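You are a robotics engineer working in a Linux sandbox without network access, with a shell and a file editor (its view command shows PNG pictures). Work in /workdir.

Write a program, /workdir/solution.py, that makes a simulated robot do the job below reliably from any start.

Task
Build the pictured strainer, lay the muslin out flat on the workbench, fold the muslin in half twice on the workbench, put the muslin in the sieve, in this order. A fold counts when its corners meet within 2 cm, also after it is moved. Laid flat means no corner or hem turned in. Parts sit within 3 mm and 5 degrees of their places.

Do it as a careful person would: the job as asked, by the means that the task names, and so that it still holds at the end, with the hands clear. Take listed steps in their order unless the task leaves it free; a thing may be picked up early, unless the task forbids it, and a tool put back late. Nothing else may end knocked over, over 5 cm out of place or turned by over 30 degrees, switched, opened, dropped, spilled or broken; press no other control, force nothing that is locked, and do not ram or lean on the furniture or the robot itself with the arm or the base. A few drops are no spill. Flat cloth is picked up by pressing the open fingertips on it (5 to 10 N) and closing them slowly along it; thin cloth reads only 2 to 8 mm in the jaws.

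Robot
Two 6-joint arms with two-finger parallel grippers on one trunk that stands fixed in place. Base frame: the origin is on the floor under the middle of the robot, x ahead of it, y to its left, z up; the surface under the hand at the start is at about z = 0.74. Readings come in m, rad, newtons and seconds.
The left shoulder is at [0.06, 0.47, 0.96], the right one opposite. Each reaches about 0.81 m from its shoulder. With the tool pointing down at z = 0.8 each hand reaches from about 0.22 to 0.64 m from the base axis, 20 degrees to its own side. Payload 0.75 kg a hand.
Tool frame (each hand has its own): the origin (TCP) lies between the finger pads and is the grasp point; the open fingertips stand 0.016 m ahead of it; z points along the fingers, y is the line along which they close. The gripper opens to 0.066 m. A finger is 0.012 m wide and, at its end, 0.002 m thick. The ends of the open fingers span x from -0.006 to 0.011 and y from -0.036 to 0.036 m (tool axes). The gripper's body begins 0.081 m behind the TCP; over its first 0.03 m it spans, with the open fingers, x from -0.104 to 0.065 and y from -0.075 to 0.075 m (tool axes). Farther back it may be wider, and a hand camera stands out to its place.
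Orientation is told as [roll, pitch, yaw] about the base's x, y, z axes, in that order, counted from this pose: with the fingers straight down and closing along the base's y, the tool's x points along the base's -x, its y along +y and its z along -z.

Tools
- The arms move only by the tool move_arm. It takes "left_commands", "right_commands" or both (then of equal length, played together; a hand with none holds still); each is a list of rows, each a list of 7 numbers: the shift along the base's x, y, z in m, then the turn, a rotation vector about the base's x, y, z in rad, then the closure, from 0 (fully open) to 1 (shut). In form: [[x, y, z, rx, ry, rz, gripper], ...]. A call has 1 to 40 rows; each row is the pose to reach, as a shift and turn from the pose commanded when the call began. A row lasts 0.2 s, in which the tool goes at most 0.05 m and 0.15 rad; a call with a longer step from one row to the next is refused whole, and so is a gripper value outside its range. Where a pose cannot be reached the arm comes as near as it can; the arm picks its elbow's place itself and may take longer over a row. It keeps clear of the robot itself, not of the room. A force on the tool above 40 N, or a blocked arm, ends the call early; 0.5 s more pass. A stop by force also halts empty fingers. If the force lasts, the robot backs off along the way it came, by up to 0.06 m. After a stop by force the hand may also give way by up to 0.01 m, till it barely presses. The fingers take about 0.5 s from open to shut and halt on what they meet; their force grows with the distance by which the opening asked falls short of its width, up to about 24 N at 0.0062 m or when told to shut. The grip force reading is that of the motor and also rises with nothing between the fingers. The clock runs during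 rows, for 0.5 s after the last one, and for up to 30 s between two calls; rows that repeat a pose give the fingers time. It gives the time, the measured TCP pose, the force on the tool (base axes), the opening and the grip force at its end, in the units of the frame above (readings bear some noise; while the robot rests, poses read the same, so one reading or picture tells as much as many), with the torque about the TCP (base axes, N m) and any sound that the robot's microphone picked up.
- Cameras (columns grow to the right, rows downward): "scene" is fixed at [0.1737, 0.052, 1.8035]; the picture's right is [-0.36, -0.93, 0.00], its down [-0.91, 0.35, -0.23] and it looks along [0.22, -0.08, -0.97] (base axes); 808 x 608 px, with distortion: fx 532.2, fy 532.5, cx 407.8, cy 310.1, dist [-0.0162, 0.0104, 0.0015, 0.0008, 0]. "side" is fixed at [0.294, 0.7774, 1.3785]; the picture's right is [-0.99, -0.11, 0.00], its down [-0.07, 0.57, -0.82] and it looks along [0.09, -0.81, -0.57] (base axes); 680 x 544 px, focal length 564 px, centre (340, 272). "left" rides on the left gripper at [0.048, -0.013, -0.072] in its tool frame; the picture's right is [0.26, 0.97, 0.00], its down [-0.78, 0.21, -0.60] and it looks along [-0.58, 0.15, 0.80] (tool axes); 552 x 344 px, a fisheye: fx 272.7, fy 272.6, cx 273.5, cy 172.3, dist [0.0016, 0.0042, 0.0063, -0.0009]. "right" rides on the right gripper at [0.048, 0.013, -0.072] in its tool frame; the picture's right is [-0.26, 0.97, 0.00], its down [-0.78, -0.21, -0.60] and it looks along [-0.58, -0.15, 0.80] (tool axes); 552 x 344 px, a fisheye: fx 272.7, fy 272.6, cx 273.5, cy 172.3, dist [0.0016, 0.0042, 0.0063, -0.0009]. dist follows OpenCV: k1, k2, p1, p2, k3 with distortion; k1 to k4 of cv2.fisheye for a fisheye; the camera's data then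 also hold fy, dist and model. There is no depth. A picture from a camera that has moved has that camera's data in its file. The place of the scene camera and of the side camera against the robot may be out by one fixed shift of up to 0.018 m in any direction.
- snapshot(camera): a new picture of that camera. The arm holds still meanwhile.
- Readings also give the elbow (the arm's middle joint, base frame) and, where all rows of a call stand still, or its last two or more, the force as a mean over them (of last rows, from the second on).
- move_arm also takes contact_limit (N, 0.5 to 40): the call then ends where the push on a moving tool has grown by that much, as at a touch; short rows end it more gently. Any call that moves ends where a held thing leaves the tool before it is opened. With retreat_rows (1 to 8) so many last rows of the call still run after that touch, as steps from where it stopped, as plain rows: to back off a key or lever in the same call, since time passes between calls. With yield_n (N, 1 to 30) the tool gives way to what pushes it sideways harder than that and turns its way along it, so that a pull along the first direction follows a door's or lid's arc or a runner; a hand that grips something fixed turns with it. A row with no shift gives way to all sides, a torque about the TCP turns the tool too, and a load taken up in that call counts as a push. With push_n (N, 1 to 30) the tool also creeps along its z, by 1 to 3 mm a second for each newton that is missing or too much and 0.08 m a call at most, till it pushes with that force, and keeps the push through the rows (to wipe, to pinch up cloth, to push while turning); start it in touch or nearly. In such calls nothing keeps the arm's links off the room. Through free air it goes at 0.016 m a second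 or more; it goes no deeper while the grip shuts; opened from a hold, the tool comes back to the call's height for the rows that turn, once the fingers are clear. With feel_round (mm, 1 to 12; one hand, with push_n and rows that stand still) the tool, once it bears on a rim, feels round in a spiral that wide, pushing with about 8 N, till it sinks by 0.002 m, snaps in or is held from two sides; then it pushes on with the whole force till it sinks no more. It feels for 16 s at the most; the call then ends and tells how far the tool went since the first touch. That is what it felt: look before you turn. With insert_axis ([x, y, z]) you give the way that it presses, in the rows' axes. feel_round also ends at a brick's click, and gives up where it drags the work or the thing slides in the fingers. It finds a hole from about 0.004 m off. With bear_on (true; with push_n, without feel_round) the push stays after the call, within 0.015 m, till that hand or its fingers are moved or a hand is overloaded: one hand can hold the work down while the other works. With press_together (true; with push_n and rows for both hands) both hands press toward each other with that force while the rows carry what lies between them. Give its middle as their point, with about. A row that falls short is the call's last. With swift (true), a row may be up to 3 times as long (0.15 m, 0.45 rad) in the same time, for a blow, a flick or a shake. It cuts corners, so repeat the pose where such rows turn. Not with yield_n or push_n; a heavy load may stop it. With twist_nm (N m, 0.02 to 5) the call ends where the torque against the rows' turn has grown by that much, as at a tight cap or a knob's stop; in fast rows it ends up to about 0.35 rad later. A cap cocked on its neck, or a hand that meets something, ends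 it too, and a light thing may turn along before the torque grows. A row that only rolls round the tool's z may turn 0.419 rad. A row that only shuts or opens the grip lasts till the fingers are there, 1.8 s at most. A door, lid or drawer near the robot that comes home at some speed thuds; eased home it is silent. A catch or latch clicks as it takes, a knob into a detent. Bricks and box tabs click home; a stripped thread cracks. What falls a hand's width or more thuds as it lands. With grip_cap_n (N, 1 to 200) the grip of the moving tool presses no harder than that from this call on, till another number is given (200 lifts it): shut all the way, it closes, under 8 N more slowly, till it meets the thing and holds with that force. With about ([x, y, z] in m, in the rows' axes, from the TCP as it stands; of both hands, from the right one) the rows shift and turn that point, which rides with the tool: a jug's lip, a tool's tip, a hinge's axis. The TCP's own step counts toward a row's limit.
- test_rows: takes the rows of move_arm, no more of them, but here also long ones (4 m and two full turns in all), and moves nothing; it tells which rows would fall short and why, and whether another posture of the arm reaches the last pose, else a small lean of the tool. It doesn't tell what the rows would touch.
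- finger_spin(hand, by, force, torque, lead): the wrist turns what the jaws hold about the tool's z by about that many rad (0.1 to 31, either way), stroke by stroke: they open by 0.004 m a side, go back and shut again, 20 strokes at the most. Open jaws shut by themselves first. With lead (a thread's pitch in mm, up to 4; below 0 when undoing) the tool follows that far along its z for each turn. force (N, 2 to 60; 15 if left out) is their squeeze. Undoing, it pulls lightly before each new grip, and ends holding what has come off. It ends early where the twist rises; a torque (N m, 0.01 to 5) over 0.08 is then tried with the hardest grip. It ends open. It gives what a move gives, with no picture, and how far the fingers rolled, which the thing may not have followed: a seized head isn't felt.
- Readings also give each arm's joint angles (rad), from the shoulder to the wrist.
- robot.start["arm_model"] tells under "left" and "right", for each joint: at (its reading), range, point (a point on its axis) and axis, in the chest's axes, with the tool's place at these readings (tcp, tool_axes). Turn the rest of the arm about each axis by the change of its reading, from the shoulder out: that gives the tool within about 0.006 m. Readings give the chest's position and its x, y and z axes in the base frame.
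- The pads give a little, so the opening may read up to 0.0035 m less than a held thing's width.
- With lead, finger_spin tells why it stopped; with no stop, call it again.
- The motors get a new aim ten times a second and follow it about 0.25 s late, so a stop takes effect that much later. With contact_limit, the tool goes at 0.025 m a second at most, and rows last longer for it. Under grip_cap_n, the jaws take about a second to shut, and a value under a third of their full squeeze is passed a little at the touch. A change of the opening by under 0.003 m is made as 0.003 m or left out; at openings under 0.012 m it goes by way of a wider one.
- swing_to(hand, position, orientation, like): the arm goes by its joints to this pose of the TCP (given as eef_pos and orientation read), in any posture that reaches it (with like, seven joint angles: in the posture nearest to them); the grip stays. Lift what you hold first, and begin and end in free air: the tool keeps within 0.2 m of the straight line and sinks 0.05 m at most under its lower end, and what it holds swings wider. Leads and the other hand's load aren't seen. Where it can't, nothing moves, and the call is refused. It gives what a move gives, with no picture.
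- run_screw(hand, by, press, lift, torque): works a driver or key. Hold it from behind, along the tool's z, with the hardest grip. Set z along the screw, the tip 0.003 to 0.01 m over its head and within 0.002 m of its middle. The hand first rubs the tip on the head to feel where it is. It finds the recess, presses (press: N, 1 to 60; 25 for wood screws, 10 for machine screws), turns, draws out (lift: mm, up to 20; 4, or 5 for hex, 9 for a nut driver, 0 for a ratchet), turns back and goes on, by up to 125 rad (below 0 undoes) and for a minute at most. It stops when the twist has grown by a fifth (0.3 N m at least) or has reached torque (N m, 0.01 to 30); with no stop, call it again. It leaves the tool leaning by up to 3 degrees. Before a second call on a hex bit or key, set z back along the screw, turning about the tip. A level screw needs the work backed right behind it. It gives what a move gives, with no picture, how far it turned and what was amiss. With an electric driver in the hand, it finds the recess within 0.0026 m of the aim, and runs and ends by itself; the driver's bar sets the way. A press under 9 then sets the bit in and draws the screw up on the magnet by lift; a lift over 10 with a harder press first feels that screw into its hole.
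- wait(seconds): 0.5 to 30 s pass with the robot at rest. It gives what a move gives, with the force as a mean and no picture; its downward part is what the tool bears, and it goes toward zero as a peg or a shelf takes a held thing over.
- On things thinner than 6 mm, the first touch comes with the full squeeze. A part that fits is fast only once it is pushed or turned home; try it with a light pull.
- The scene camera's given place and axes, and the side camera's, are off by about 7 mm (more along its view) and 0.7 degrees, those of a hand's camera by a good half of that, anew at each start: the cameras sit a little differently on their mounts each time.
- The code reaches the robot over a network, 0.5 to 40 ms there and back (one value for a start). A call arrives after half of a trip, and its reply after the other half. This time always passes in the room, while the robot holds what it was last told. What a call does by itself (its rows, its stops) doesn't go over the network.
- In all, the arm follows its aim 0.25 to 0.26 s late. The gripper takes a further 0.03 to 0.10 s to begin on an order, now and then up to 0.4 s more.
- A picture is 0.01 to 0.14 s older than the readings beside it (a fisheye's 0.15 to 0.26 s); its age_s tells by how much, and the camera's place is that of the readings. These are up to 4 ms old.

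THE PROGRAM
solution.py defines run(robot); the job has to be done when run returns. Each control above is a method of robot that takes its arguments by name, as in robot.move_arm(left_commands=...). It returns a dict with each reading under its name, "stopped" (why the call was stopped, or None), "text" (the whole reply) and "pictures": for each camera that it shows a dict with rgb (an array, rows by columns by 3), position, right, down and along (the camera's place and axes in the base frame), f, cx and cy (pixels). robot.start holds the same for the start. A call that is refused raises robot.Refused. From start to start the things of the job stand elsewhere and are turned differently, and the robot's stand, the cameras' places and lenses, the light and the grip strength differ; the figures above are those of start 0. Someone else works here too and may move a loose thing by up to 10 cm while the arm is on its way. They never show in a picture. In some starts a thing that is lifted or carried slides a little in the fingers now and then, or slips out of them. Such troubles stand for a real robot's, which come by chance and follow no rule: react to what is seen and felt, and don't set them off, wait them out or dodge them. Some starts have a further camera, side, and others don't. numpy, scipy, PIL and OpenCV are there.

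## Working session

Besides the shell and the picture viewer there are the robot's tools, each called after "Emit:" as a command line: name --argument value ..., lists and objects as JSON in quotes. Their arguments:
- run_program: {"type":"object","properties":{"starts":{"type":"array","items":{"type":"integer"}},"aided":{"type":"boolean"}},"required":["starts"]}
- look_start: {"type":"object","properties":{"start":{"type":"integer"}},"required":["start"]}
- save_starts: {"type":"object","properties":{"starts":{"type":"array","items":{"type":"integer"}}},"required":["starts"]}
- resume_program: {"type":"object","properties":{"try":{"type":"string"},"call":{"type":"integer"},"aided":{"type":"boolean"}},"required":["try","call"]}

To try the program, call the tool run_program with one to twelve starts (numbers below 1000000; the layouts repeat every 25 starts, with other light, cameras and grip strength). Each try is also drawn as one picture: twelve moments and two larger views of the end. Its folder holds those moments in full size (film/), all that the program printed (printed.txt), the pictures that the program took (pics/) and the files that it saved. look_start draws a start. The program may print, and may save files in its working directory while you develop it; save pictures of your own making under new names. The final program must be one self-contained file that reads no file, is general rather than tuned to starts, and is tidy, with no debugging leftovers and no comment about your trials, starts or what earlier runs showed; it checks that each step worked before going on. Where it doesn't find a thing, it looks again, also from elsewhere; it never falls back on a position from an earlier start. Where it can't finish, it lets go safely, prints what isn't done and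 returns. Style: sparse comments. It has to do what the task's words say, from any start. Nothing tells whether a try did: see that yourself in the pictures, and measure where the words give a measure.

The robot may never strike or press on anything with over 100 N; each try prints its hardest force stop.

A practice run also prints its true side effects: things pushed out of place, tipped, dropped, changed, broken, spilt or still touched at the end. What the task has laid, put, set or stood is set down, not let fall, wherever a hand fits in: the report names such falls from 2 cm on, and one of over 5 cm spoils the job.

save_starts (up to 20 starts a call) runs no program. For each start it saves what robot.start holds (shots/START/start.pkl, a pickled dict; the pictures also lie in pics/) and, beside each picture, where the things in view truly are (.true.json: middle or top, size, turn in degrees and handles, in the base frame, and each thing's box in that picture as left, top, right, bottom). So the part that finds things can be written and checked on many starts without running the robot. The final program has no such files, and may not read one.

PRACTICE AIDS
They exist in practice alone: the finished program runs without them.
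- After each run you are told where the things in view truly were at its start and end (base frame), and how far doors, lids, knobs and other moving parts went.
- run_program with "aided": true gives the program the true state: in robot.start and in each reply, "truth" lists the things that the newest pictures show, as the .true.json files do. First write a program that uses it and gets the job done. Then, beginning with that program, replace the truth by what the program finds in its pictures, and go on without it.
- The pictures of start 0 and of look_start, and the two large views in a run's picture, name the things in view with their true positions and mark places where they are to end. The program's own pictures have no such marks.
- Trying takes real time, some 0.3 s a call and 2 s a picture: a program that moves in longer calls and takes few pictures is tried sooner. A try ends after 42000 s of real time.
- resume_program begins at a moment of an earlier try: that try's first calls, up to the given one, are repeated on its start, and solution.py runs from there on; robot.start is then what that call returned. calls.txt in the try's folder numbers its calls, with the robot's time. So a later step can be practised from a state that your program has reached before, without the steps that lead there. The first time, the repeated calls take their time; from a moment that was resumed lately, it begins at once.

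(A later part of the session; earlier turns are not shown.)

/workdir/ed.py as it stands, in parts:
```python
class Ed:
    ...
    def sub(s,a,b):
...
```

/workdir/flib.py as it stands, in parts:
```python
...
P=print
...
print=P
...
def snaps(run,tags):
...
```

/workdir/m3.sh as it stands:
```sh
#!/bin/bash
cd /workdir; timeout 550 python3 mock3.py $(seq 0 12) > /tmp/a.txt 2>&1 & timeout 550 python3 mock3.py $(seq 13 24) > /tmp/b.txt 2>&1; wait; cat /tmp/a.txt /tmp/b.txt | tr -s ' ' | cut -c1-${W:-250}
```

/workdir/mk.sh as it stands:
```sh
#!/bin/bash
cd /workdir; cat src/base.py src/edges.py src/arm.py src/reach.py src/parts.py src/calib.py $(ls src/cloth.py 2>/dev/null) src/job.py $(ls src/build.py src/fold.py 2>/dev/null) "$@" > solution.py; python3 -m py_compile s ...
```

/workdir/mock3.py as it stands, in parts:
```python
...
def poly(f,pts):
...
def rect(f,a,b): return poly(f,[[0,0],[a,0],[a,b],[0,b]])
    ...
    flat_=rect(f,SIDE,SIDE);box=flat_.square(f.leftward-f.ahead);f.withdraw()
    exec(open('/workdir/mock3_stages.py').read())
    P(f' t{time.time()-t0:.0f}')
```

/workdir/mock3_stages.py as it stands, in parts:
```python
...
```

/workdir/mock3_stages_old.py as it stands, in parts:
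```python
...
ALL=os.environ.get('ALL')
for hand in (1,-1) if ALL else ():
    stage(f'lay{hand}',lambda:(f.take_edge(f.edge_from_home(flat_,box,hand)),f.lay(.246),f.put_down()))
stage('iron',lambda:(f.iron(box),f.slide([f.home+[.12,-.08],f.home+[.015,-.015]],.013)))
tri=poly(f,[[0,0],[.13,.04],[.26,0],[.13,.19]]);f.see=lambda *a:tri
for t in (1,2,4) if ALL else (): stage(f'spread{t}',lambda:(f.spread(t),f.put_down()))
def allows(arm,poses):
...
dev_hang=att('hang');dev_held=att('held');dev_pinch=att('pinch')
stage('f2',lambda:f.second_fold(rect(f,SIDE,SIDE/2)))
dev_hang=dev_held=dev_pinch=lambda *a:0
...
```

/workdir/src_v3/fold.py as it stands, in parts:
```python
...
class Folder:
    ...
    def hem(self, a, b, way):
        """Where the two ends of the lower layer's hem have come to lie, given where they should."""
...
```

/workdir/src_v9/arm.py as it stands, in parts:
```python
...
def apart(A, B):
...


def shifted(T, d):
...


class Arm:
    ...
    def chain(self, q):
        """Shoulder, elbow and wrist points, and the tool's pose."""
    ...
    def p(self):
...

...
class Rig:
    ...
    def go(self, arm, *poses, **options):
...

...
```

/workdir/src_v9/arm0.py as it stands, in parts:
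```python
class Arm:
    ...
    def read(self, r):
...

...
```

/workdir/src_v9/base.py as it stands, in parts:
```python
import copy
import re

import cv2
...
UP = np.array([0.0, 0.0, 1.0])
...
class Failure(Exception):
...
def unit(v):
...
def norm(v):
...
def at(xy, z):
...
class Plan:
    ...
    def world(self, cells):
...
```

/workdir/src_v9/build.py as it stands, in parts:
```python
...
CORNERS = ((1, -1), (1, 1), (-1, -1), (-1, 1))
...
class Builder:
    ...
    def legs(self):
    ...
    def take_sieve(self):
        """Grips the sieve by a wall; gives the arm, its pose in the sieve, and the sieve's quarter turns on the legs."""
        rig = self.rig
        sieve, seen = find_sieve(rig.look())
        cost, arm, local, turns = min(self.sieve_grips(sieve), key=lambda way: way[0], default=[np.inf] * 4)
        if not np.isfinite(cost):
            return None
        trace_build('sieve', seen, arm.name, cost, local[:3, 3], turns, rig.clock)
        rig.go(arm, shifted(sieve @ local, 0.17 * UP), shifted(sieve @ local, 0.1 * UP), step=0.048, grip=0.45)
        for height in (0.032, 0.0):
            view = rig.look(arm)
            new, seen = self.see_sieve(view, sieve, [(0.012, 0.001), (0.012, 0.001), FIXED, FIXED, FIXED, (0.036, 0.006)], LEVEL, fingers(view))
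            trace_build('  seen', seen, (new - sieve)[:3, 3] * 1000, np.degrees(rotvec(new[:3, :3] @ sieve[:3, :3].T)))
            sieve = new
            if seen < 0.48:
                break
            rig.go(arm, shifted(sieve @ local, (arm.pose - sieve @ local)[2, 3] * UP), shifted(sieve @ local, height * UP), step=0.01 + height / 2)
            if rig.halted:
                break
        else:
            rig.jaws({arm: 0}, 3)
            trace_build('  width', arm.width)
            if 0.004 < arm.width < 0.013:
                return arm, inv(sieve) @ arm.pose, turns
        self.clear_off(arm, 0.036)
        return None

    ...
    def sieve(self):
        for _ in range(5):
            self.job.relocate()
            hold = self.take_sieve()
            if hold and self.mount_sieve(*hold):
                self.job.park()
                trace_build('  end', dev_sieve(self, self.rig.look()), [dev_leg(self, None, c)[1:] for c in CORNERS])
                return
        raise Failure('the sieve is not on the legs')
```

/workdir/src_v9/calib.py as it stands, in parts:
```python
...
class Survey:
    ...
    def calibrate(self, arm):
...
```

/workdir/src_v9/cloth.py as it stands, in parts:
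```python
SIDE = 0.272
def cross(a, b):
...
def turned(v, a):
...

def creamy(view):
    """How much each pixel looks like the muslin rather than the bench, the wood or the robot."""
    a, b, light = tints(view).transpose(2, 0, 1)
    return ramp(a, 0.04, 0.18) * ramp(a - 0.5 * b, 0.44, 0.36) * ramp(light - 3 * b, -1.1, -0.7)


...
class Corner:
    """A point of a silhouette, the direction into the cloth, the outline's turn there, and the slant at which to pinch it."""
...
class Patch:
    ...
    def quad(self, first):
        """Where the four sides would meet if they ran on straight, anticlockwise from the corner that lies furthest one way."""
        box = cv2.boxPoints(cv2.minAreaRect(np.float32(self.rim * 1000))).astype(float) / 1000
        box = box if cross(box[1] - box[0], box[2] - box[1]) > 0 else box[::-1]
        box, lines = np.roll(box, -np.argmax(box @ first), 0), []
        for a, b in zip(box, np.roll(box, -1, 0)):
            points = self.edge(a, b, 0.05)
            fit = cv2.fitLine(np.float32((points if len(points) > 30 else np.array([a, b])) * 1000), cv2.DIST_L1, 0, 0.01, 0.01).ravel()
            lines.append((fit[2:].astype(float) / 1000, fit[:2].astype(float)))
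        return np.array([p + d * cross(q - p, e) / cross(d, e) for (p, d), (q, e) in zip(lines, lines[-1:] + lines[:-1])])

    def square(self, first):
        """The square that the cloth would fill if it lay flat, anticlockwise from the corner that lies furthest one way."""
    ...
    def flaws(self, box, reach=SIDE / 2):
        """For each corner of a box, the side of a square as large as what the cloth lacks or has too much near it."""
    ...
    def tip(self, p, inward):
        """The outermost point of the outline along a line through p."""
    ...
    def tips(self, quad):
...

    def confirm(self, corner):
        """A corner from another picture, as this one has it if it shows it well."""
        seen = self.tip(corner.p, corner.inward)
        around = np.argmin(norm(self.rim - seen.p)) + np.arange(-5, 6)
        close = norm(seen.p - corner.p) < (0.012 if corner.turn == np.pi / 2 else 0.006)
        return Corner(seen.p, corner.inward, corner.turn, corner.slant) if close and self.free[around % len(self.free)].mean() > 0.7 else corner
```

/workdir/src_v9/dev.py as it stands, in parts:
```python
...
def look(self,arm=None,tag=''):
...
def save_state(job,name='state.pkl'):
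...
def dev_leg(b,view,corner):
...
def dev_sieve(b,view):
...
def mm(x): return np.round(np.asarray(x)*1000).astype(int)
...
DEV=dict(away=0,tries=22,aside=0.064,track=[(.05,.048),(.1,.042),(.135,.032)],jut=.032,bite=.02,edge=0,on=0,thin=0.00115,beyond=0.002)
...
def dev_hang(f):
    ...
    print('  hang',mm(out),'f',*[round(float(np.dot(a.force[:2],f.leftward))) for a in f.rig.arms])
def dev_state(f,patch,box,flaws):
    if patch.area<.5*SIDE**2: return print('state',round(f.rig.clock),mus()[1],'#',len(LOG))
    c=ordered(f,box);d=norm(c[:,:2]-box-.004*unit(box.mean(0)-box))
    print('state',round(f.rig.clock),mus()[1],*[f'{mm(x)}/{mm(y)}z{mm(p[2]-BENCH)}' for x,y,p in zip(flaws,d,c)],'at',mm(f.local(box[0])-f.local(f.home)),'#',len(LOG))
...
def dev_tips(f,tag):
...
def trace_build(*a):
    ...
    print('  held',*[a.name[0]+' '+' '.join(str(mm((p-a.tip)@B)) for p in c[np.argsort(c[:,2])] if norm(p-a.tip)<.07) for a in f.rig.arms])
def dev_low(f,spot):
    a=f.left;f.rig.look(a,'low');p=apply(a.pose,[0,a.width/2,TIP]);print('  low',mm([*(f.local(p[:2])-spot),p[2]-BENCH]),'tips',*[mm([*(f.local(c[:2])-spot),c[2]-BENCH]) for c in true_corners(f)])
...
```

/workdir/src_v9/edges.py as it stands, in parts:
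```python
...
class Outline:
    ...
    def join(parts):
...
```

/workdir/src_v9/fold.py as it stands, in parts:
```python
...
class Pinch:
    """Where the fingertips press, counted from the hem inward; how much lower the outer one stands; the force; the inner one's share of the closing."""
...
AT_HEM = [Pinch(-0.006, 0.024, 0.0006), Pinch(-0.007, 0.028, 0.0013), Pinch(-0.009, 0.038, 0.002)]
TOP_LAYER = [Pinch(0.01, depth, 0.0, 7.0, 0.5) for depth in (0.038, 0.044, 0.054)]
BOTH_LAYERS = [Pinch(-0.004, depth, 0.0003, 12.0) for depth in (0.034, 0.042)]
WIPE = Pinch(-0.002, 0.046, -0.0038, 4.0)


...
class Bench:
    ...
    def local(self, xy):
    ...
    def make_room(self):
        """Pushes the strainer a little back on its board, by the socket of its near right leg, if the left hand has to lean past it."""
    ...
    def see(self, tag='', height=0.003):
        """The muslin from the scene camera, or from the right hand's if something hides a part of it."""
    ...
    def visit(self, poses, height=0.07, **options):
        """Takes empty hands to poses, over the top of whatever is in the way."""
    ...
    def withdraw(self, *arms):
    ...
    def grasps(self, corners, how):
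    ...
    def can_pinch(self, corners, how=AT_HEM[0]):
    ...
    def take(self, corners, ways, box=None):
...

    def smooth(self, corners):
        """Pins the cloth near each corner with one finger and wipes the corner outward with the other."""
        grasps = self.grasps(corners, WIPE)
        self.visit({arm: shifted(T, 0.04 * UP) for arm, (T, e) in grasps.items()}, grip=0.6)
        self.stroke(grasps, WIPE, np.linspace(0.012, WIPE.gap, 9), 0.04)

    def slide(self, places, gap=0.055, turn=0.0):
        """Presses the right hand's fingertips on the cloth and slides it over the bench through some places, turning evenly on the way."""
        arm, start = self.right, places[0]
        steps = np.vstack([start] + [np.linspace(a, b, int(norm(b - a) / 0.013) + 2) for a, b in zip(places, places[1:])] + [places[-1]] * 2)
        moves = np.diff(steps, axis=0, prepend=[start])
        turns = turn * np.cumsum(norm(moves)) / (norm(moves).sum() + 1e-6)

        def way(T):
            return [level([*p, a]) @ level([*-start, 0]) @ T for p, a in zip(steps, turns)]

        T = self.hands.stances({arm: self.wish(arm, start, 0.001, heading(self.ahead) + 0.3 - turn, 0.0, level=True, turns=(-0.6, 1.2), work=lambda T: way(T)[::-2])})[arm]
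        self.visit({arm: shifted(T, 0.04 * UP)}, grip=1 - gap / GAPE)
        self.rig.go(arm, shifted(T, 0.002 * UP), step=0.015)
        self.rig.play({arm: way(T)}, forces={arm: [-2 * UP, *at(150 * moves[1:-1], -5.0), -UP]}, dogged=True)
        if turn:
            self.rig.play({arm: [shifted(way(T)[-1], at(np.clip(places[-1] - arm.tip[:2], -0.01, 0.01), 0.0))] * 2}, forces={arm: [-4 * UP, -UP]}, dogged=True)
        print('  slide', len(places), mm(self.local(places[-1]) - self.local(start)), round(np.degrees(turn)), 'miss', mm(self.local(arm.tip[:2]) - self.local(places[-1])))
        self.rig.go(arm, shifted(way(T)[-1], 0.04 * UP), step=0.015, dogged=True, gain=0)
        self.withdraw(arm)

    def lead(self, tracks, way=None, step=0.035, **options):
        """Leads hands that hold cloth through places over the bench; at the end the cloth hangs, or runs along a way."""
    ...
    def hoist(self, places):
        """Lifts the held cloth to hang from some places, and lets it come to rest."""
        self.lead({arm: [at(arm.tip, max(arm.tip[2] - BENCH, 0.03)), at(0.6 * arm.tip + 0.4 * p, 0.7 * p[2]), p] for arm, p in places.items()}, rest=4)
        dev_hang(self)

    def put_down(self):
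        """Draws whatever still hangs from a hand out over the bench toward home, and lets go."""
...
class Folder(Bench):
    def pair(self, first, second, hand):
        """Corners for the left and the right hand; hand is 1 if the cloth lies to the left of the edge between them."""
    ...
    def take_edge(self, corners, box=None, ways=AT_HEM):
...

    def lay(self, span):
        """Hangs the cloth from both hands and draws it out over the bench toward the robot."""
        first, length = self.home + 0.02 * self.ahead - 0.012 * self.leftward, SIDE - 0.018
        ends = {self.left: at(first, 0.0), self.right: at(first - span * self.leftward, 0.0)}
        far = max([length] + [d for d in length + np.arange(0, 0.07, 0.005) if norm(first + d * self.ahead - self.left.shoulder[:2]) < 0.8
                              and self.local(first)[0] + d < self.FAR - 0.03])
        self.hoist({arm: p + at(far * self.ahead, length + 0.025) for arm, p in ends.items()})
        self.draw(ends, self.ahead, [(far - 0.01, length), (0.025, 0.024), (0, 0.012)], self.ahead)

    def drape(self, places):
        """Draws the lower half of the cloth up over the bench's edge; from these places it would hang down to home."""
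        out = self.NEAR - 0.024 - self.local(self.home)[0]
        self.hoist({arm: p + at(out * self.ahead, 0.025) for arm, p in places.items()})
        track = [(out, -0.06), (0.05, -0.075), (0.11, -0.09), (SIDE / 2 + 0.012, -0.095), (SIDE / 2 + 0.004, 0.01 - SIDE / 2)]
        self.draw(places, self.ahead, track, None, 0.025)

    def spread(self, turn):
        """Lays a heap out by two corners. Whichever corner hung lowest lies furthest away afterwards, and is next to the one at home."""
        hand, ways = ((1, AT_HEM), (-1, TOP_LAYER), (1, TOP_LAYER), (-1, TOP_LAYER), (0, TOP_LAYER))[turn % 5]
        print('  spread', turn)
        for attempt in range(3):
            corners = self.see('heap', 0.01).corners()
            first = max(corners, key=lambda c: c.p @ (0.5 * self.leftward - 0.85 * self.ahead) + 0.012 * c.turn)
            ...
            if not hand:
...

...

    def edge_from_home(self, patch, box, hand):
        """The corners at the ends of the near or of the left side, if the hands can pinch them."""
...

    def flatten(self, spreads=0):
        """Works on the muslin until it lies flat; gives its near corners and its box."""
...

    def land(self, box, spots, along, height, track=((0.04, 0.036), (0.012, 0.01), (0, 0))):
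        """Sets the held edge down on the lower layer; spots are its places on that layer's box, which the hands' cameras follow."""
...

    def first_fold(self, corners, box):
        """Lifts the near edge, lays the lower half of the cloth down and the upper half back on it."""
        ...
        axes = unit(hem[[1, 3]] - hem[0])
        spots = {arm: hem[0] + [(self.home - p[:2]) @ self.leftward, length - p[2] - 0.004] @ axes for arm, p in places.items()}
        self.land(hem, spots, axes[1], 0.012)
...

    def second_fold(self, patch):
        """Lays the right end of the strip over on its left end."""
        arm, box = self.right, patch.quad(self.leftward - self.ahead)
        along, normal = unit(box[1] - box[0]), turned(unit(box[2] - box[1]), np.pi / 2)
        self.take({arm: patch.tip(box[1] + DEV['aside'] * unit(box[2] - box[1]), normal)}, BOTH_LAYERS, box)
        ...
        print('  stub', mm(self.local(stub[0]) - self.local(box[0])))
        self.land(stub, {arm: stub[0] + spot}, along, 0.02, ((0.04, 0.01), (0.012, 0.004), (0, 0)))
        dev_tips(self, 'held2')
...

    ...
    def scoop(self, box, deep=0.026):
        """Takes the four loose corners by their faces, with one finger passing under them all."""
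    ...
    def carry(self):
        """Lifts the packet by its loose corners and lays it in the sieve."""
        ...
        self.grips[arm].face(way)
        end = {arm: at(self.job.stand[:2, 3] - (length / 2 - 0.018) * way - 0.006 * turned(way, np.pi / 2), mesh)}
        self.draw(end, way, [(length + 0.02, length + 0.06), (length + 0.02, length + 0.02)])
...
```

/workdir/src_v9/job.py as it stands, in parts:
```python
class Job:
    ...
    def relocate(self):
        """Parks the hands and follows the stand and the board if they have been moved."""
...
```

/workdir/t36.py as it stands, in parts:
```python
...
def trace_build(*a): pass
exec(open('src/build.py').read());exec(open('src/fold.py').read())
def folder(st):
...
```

View /workdir/v/a.png

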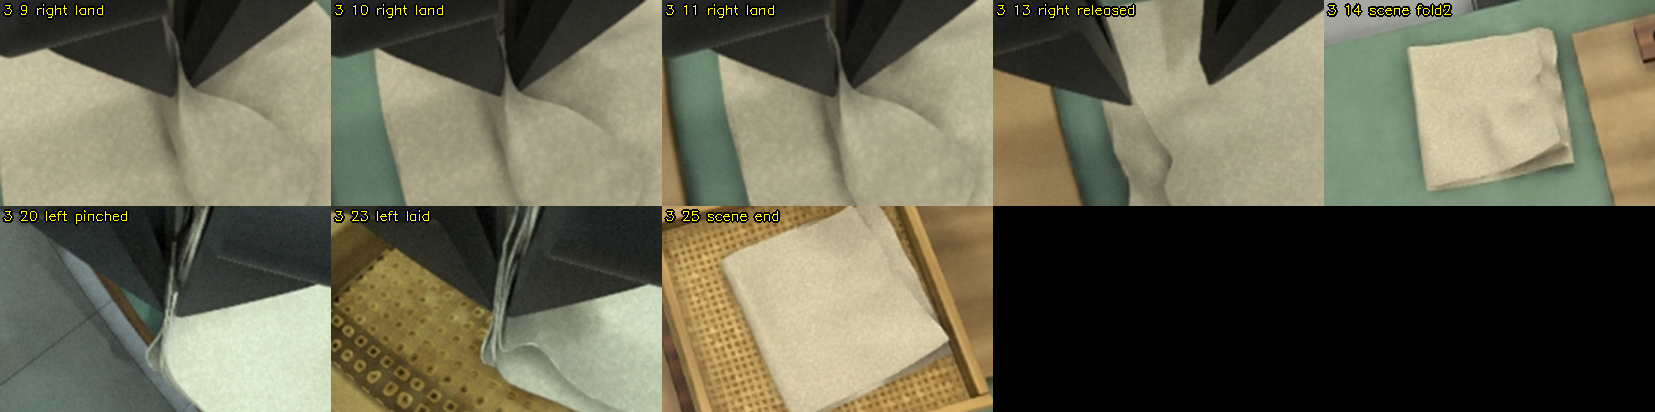

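```bash
cd /workdir; grep -H "RAW1\|FOLD1\|IRON1\|  held" runs/048*/log.txt | sed 's/runs.048_start//; s/.log.txt//; s/#.*//' | tr -s ' ' | sed 's/\[ /[/g' | tr '\n' ' ' | sed 's/[0-9]*: held/\n&/g; s/ [0-9]*:\([A-Z]\)[A-Z]*1 [0-9]*/ \1/g'; python3 tags.py 6 .5 048_start10,048_start3,048_start4,048_start7,048_start9 inspect z
```

```text
10: held L [14 -8] [12 -2] R [12 15] [14 15] R L [3 4] R [-17 19] z [1 3 11 4]  F L [3 4] R [-16 18] z [1 3 10 1]  I L [0 3] R [-13 17] z [1 2 9 1]  
10: held L [19 -12] [18 -6] R [17 15] [18 21] R L [-2 -2] R [-3 15] z [1 6 11 2]  F L [-2 -2] R [-6 9] z [1 6 6 2]  I L [0 -2] R [-1 9] z [1 6 6 1]  
10: held L [15 -18] [12 -13] R [25 16] [18 17] R L [1 -9] R [8 12] z [1 2 2 1]  F L [1 -9] R [11 9] z [1 2 2 1]  I L [-2 -7] R [5 9] z [1 3 7 1]  
3: held L [3 3] [3 12] R [23 12] [23 5] R L [-2 0] R [3 4] z [12 15 3 1]  F L [-4 -1] R [3 2] z [11 13 2 1]  I L [-3 -2] R [4 3] z [11 13 2 1]  
4: held L [-7 -20] [-14 -18] R [14 11] [19 4] R L [-14 -11] R [6 3] z [7 17 10 1]  F L [-14 -11] R [6 3] z [7 17 10 1]  I L [-12 -7] R [6 3] z [7 15 10 1]  
7: held L [19 -20] [18 -17] R [25 7] [23 5] R L [2 -21] R [1 7] z [1 14 7 1]  F L [-4 -11] R [0 7] z [1 14 6 1]  I L [0 -10] R [2 8] z [1 13 6 1]  
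9: held L [2 8] [4 12] R [30 15] [21 5] R L [0 11] R [19 3] z [8 11 3 1]  F L [0 11] R [19 3] z [8 11 3 1]  I L [2 10] R [13 2] z [10 6 3 1]  
9: held L [40 -10] [32 -6] R [12 9] [8 -7] R L [19 -11] R [-5 1] z [4 13 16 1]  F L [19 -11] R [-5 1] z [4 13 16 1]  I L [18 -12] R [-3 3] z [5 13 13 1]  
```

View /workdir/v/a.png

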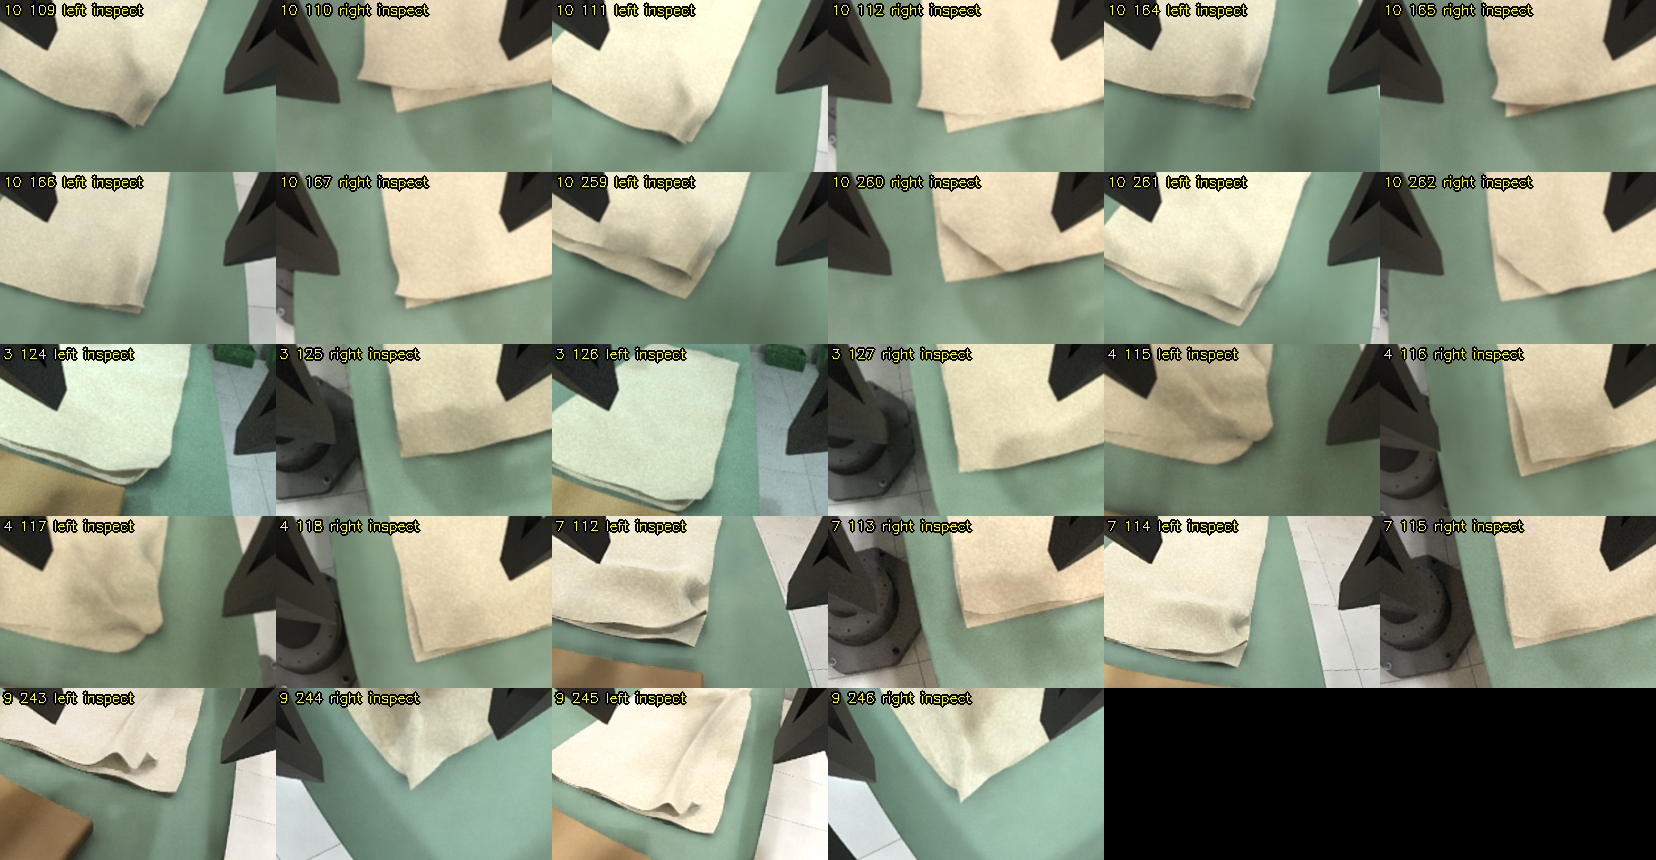

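```bash
cd /workdir
cat > e1.py <<'E'
from ed import *
with Ed('cloth.py') as e:
    e.sub('''def creamy(view):''','''def line_through(points):
    fit = cv2.fitLine(np.float32(points * 1000), cv2.DIST_L1, 0, 0.01, 0.01).ravel().astype(float)
    return fit[2:] / 1000, fit[:2]


def meeting(first, second):
    (p, d), (q, e) = first, second
    return p + d * cross(q - p, e) / (cross(d, e) or 1e-9)


def creamy(view):''')
    e.sub('''            fit = cv2.fitLine(np.float32((points if len(points) > 30 else np.array([a, b])) * 1000), cv2.DIST_L1, 0, 0.01, 0.01).ravel()
            lines.append((fit[2:].astype(float) / 1000, fit[:2].astype(float)))
        return np.array([p + d * cross(q - p, e) / cross(d, e) for (p, d), (q, e) in zip(lines, lines[-1:] + lines[:-1])])''','''            lines.append(line_through(points if len(points) > 30 else np.array([a, b])))
        return np.array([meeting(lines[k], lines[k - 1]) for k in range(4)])''')
    e.sub('''    def confirm(self, corner):''','''    def bluntness(self, corner):
        """How far a corner stays short of where the hems on either side of it would meet."""
        around = np.roll(self.rim, -np.argmin(norm(self.rim - corner.p)), 0)
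        return (corner.p - meeting(line_through(around[18:50]), line_through(around[-50:-18]))) @ corner.inward

    def confirm(self, corner):''')
with Ed('fold.py') as e:
    e.sub('''WIPE = Pinch(-0.002, 0.046, -0.0038, 4.0)
''','')
    e.span('    def smooth(self, corners):','    def slide(self','')
    e.span('    def lay(self, span):','    def drape(self','''    def stretch(self):
        """Draws the hanging cloth taut, moving the right hand out until it trails its command; gives the span to keep."""
        arm, start = self.right, self.right.pose
        room = min(self.local(arm.tip)[1] - self.END - 0.03, 0.36 - norm(self.left.tip - arm.tip))
        for d in np.arange(0.02, room, 0.02):
            self.rig.go(arm, shifted(start, at(-d * self.leftward, 0.0)), step=0.014, gain=0)
            lag = d + (arm.pose - start)[:2, 3] @ self.leftward
            DEV.setdefault('lags', []).append(int(mm(lag)))
            if not all(map(self.holds, self.rig.arms)):
                raise Slip
            if lag > 0.006:
                break
        print('  stretch', DEV.pop('lags', ''), mm(norm(self.left.tip - arm.tip)))
        return norm(self.left.tip - arm.tip) - 0.004

    def lay(self):
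        """Hangs the cloth from both hands and draws it out over the bench toward the robot; tells whether they held a hem."""
        first, length = at(self.home + 0.02 * self.ahead - 0.012 * self.leftward, 0.0), SIDE - 0.018
        far = max([length] + [d for d in length + np.arange(0, 0.07, 0.005) if norm(first[:2] + d * self.ahead - self.left.shoulder[:2]) < 0.8
                              and self.local(first)[0] + d < self.FAR - 0.03])
        top, across = first + at(far * self.ahead, length + 0.025), at(-self.leftward, 0.0)
        self.hoist({self.left: top, self.right: top + np.clip(norm(self.left.tip - self.right.tip), 0.19, 0.21) * across})
        span, short = self.stretch(), at(self.left.tip - top, 0.0)
        dev_hang(self)
        track = first + np.array([short + at((far - 0.01) * self.ahead, length), at(0.025 * self.ahead, 0.024), 0.012 * UP])
        self.lead({self.left: track, self.right: track + span * across}, self.ahead, 0.03)
        return span < SIDE - 0.005

''')
    e.sub(''', rest=4)
        dev_hang(self)
''',''', rest=4)
''')
    e.span('    def spread(self, turn):','    def edge_from_home','''    def spread(self, hand, ways):
        """Lays a heap out by two corners. Whichever corner hung lowest lies furthest away afterwards, and is next to the one at home."""
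        print('  spread', hand)
        for attempt in range(3):
            corners = self.see('heap', 0.01).corners()
            first = max(corners, key=lambda c: c.p @ (0.5 * self.leftward - 0.85 * self.ahead) + 0.012 * c.turn)
            seconds = sorted(corners, key=lambda c: c.p @ (self.leftward if hand > 0 else -self.ahead) - 0.004 * c.turn)
            if not hand:
                self.take({self.right: seconds[0]}, ways)
                self.rig.go(self.right, shifted(self.right.pose, 0.06 * UP))
                break
            for second in seconds[:3 if attempt and norm(first.p - self.home) < 0.035 else 1]:
                if self.can_pinch(self.pair(first, second, hand), ways[0]):
                    self.take_edge(self.pair(first, second, hand), None, ways)
                    return self.lay()
            self.slide([first.p + 0.022 * first.inward, self.home + 0.012 * (self.ahead - self.leftward)], 0.013)
        return False

    def iron(self, box, over=True):
        """Slides the cloth home, by way of letting its near half hang over the bench's edge; that undoes its tucks and pleats."""
        start, shift = box.mean(0) + 0.03 * over * self.ahead, self.home - box[0]
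        u, w = self.local(box + shift).T
        shift += np.clip(self.NEAR + 0.02 - u.min(), 0.008, 0.06) * self.ahead - np.clip(w.max() + 0.008 - self.EDGE, 0, 0.04) * self.leftward
        brink = self.world([self.NEAR + 0.04, self.local(start + shift)[1]])
        self.slide([start, *[brink] * 2 * over, start + shift])

''')
    e.span('    def flatten(self','    def land(self','''    def flatten(self, first=(1, AT_HEM)):
        """Works on the muslin until it lies flat; gives its near corners and its box."""
        spreads = itertools.chain([first], itertools.cycle([(-1, TOP_LAYER), (-1, TOP_LAYER), (0, TOP_LAYER), (1, AT_HEM)]))
        laid, slid, relays = False, False, 0
        for _ in range(60):
            patch = self.see('state')
            box, share = patch.square(self.leftward - self.ahead), patch.area / SIDE ** 2
            faults = np.maximum(patch.flaws(box) - 0.005, [patch.bluntness(tip) for tip in patch.tips(box)])
            dev_state(self, patch, box, faults)
            near, left = (share > 0.78 and self.edge_from_home(patch, box, hand) for hand in (1, -1))
            if near and share > 0.9 and faults.max() < (0.007 if laid else min(0.01 + 0.002 * relays, 0.018)):
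                return near, box
            try:
                if laid and share > 0.5 or share > 0.78 and not near and not slid:
                    over, laid, slid = laid, False, not laid
                    self.iron(box, over)
                    continue
                edge = relays % 5 < 4 and (relays % 2 and near or left or near)
                laid, slid, relays = False, False, relays + (share > 0.78)
                if edge:
                    print('  relay', 'A' if edge is near else 'B')
                    self.take_edge(edge)
                laid = self.lay() if edge else self.spread(*next(spreads))
            except Slip:
                print('  SLIP')
            self.put_down()
        raise Failure('the muslin does not lie flat')

''')
    e.sub('''self.leftward, length - p[2] - 0.004] @ axes''','''self.leftward - 0.003, length - p[2] - 0.004] @ axes''')
    e.sub('''((0.04, 0.01), (0.012, 0.004), (0, 0)))''','''((0.04, 0.016), (0.012, 0.014), (0, 0.012), (0, 0)))''')
    e.sub('''- 0.006 * turned(way, np.pi / 2), mesh)}''','''- 0.006 * turned(way, np.pi / 2) - 0.014 * self.leftward, mesh)}''')
with Ed('base.py') as e:
    e.sub('import copy\n','import copy\nimport itertools\n')
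with Ed('build.py') as e:
    e.sub('''            sieve = new
            if seen < 0.48:
                break''','''            if seen < (0.28 if apart(new, sieve)[0] < 0.004 + 0.1 * height else 0.48):
                break
            sieve = new''')
    e.sub('''        for _ in range(5):
            self.job.relocate()
            hold''','''        for _ in range(8):
            self.job.relocate()
            hold''')
E
python3 e1.py; grep -A3 "^sieve" runs/048_start2/build.txt | cut -c1-150 | head -24; grep -h "^  seen" runs/04[68]_*/build.txt runs/03[01]_*/build.txt | awk '{printf "%.2f ",$2}'
```

```text
sieve 0.9388888888888889 left 0.049535948360163465 [0.     0.1007 0.045 ] 0 171.0
  seen 0.9568965517241379 [0.7975 3.0383 2.3601] [-0.2454 -0.1708  0.1098]
  seen 0.3333333333333333 [ 1.1309 -0.9773 -0.1996] [-0.0154  0.0079  0.6147]
relocate 0.55 0.6666666666666666 [0.0293 0.051 ] [0.9771 0.6935]
sieve 0.9305555555555556 left 0.04952795661992264 [0.     0.1007 0.045 ] 0 182.7
  seen 0.8958333333333334 [0.7241 2.9175 2.7557] [-0.3186 -0.1536  0.0503]
  seen 0.4666666666666667 [ 0.8437 -0.0754 -0.4324] [-0.0959  0.0265  0.0756]
relocate 0.55 0.6439393939393939 [0.0688 0.0478] [1.0076 0.674 ]
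sieve 0.9305555555555556 left 0.049532509194968315 [0.     0.1007 0.045 ] 0 194.6
  seen 0.9304347826086956 [0.7123 2.9419 1.9371] [-0.3232 -0.1046 -0.0574]
  seen 0.52 [ 1.5959 -0.1427  0.1211] [-0.1245 -0.0025  0.2596]
  width 0.0084
--
sieve 0.9638888888888889 left 0.05893580720331999 [0.     0.1007 0.045 ] 0 212.0
  seen 0.9595959595959596 [0.1109 4.0354 2.2   ] [-0.3949  0.002  -0.2631]
  seen 0.4266666666666667 [ 3.4669 -1.7806  0.3517] [-0.0932 -0.0168  1.1532]
relocate 0.565625 0.6590909090909091 [ 0.199  -0.0811] [0.9565 0.6441]
sieve 0.9722222222222222 left 0.05892139668777629 [0.     0.1007 0.045 ] 0 223.6
  seen 0.9587628865979382 [1.2364 3.4784 2.285 ] [-0.1803 -0.143   0.0801]
  seen 0.37333333333333335 [ 0.8677 -1.4208 -0.0627] [-0.0742 -0.0084  0.8531]
0.81 0.52 0.92 0.66 0.72 0.55 0.93 0.39 0.92 0.48 0.91 0.64 0.81 0.51 0.96 0.63 0.91 0.70 0.88 0.51 0.96 0.33 0.90 0.47 0.93 0.52 0.96 0.43 0.96 0.37 0.89 0.80 0.67 0.69 0.66 0.62 0.90 0.68 0.87 0.72 0.80 0.59 0.80 0.56 0.70 0.73 0.93 0.73 0.90 0.81 0.75 0.76 0.74 0.56 0.91 0.66 0.79 0.60 0.93 0.45 0.90 0.41 0.94 0.65 0.91 0.55 0.68 0.70 0.86 0.55 0.66 0.53 
```

```bash
cd /workdir; cat > e2.py <<'E'
from ed import *
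with Ed('fold.py') as e:
    e.sub('''    def second_fold(self, patch):
        """Lays the right end of the strip over on its left end."""
        arm, box = self.right, patch.quad(self.leftward - self.ahead)
''','''    def folded(self, width):
        """The cloth's silhouette and box, if it lies folded to this width."""
        patch = self.see('folded', 0.005)
        box = patch.quad(self.leftward - self.ahead)
        misfit = norm(np.roll(box, -1, 0) - box) - [width, SIDE / 2] * 2
        print('  folded', mm(misfit), mm(patch.flaws(box)), mm([patch.bluntness(tip) for tip in patch.tips(box)]))
        if np.abs(misfit).max() > 0.025:
            raise Slip
        return patch, box

    def second_fold(self, patch, box):
        """Lays the right end of the strip over on its left end."""
        arm = self.right
''')
with Ed('dev.py') as e:
    e.sub('def dev_low(f,spot):','''def dev_inspect(f,box,ks,tag):
    ends={arm:Corner(box[k],unit(box.mean(0)-box[k] if len(ks)<2 else unit(box[k-1]-box[k])+unit(box[k-3]-box[k])),slant=arm.side*np.pi/4*(len(ks)>1)) for arm,k in ks.items()}
    if not f.can_pinch(ends): return print('  no inspect')
    f.visit({arm:shifted(T,0.04*UP-0.02*at(T[:2,2],0.0)-0.017*e) for arm,(T,e) in f.grasps(ends,AT_HEM[0]).items()},grip=0.0)
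    for arm in ends: f.rig.look(arm,tag)
    f.withdraw(*ends)
def dev_low(f,spot):''')
E
python3 e2.py; cat > src/exp28.py <<'E'

def run(robot):
    job=Job(robot);rig=job.rig
    job.calibrate();save_state(job)
    b=Builder(job)
    try: b.legs();b.sieve()
    except Failure as e:
        print('FAIL',e);return
    save_state(job,'built.pkl');print('built',round(rig.clock))
    f=Folder(job);print('home',mm(f.local(f.home)));DEV['limit']=rig.clock+380
    try:
        f.make_room();f.withdraw();first=(1,AT_HEM)
        for k in range(3):
            try:
                f.first_fold(*f.flatten(first));first=(1,TOP_LAYER)
                f.iron(f.folded(SIDE)[1]);dev_tips(f,'iron1')
                patch,box=f.folded(SIDE);dev_inspect(f,box,{f.left:0,f.right:1},'inspect1')
                f.second_fold(patch,box);dev_tips(f,'fold2');first=(0,TOP_LAYER)
                patch,box=f.folded(SIDE/2);dev_inspect(f,box,{f.right:0},'inspect2')
                f.scoop(box);f.carry();rig.look(f.left,'inspect3');f.withdraw();dev_tips(f,'end');trace_build('  end', dev_sieve(None, rig.look()), [dev_leg(None, None, c)[1:] for c in CORNERS])
                return
            except Slip as e:
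                import traceback;print('SLIP',traceback.extract_tb(e.__traceback__)[-1].name);f.put_down()
                if rig.clock>DEV['limit']-150: return
    except Exception as e:
        import traceback;print('FAIL',repr(e),[(x.name,x.lineno) for x in traceback.extract_tb(e.__traceback__)])
E
python3 - <<'E'
from ed import *
with Ed('dev.py') as e:
    e.sub('''def dev_state(f,patch,box,flaws):
''','''def dev_state(f,patch,box,flaws):
    if f.rig.clock>DEV.get('limit',1e9): raise Failure('time')
''')
E
./mk.sh src/dev.py src/exp28.py; cp mock3_stages_old.py mock3_stages.py; python3 - <<'E'
s=open('/workdir/mock3_stages.py').read()
s=s.replace("f.lay(.246)","f.lay()").replace("for t in (1,2,4) if ALL","for t in (-1,1,0) if ALL").replace("f.spread(t)","f.spread(t,TOP_LAYER)").replace("f.second_fold(rect(f,SIDE,SIDE/2))","f.second_fold(rect(f,SIDE,SIDE/2),rect(f,SIDE,SIDE/2).quad(first))")
open('/workdir/mock3_stages.py','w').write(s)
E
ALL=1 W=200 ./m3.sh
```

```text
0 [-208 -166] room stance [0.5 0.52 0.15] 13 t14
1 [-216 -142] room stance [0.5 0.6 0. ] 10 t13
2 [-216 -238] stance [0.5 0.45 0. ] 11 t13
3 [-216 -142] room stance [0.4 0.68 0. ] 11 t13
4 [-188 -182] stance [0.5 0.45 0. ] 11 t15
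5 [-192 -182] stance [0.6 0.45 0.1 ] 11 t15
6 [-216 -142] room stance [0.3 0.68 0.05] 14 t14
7 [-212 -154] room stance [0.5 0.75 0.2 ] 12 t13
8 [-212 -158] room stance [0.5 0.52 0. ] 10 t14
9 [-212 -142] room stance [0.6 0.45 0.4 ] 18 t15
10 [-188 -182] stance [0.5 0.45 0.15] 14 t16
11 [-192 -206] stance [0.5 0.6 0.1] 11 t14
12 [-216 -142] room stance [0.5 0.52 0.05] 11 t14
13 [-188 -182] stance [0.4 0.52 0.1 ] 14 t15
14 [-208 -202] stance [0.4 0.45 0. ] 12 t14
15 [-216 -142] room stance [0.3 0.82 0.05] 14 t12
16 [-212 -206] stance [0.2 0.45 0.15] 19 t14
17 [-188 -182] stance [0.3 0.75 0.05] 14
 carry: scoop lsing(1,4) | scoop lsing(2,4) t15
18 [-188 -182] room stance [0.6 0.45 0.2 ] 13
 carry: scoop lstand(-1,11,14) t15
19 [-200 -174] room stance [0.5 0.6 0.15] 12 t14
20 [-196 -182] stance [0.2 0.45 0.15] 19 t15
21 [-192 -202] stance [0.5 0.45 0.15] 14 t14
22 [-212 -154] roomTraceback (most recent call last):
 File "/workdir/mock3.py", line 47, in <module>
 exec(open('/workdir/mock3_stages.py').read())
 ~~~~^^^^^^^^^^^^^^^^^^^^^^^^^^^^^^^^^^^^^^^^^
 File "<string>", line 5, in <module>
 File "/workdir/mock3.py", line 34, in stage
 try: fn();r=''
 ~~^^
 File "<string>", line 5, in <lambda>
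 File "<string>", line 2027, in take_edge
 File "<string>", line 1955, in take
 File "<string>", line 1923, in can_pinch
 File "<string>", line 1914, in grasps
AttributeError: 'NoneType' object has no attribute 'items'
```

```bash
cd /workdir; cp mock3_stages.py mock3_stages_old.py; cat > mock3_stages.py <<'E'
for du,dw in ((0,0),(.01,0),(0,-.01),(.02,0),(-.01,0),(0.01,.01),(.04,-.01),(.01,-.03)):
  pp=poly(f,np.array([[0,0],[SIDE,0],[SIDE,SIDE],[0,SIDE]])+[-dw,du]);bb=box+du*f.ahead+dw*f.leftward;tips=pp.tips(bb);P(' ',end='')
  for hand in (1,-1):
    cs=f.pair(tips[0],tips[hand],hand)
    for how in (AT_HEM[0],TOP_LAYER[0]):
      P('.' if f.can_pinch(cs,how) else ''.join(a.name[0] for a in cs if not f.can_pinch({a:cs[a]},how)) or 'x',end='')
E
./m3.sh
```

```text
0 [-208 -166] room .... .... .... .... .... .... .... .... t2
1 [-216 -142] room .... .... .... ...l .... .... llll llll t2
2 [-216 -238] .... .... .... ..r. .... ..r. ..rr .... t2
3 [-216 -142] room .... .... .... .... .... .... llll llll t2
4 [-188 -182] .... .... .... .... .... .... l... ..l. t2
5 [-192 -182] .... .... .... .... .... .... .... .... t2
6 [-216 -142] room .... .... .... ...l .... .... llll .lll t2
7 [-212 -154] room .... .... .... .... .... .... .... .... t2
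8 [-212 -158] room .... .... .... .... .... .... .... .... t2
9 [-212 -142] room .... .... .... .... r... .... ...l .lll t3
10 [-188 -182] .... .... .... .... .... .... ...l .... t2
11 [-192 -206] .... .... .... .... .... .... ..r. .... t2
12 [-216 -142] room .... .... .... .... .... .... .... .... t2
13 [-188 -182] .... .... .... .... .... .... .... ..l. t2
14 [-208 -202] .... .... .... .... .... .... .... .... t2
15 [-216 -142] room .... .... .... .l.l .... .... llll llll t2
16 [-212 -206] .... .... .... .... .... .... ..r. .... t2
17 [-188 -182] .... .... ...l .... .... .... ...x .... t2
18 [-188 -182] room .... .... .... .... .... .... .... .... t2
19 [-200 -174] room .... .... .... .... .... .... .... .... t2
20 [-196 -182] .... .... .... .... .... ..x. ..r. .... t2
21 [-192 -202] .... .... .... .... .... .... .... .... t2
22 [-212 -154] room ..l. .... .... .... .... .... ..l. .... t2
23 [-204 -186] .... .... .... .... .... .... ..r. ..l. t2
24 [-192 -182] room .... .... ..l. ...l .... .... .... .... t2
```

```bash
cd /workdir; cp mock3_stages_old.py mock3_stages.py
```

```text
(no output)
```

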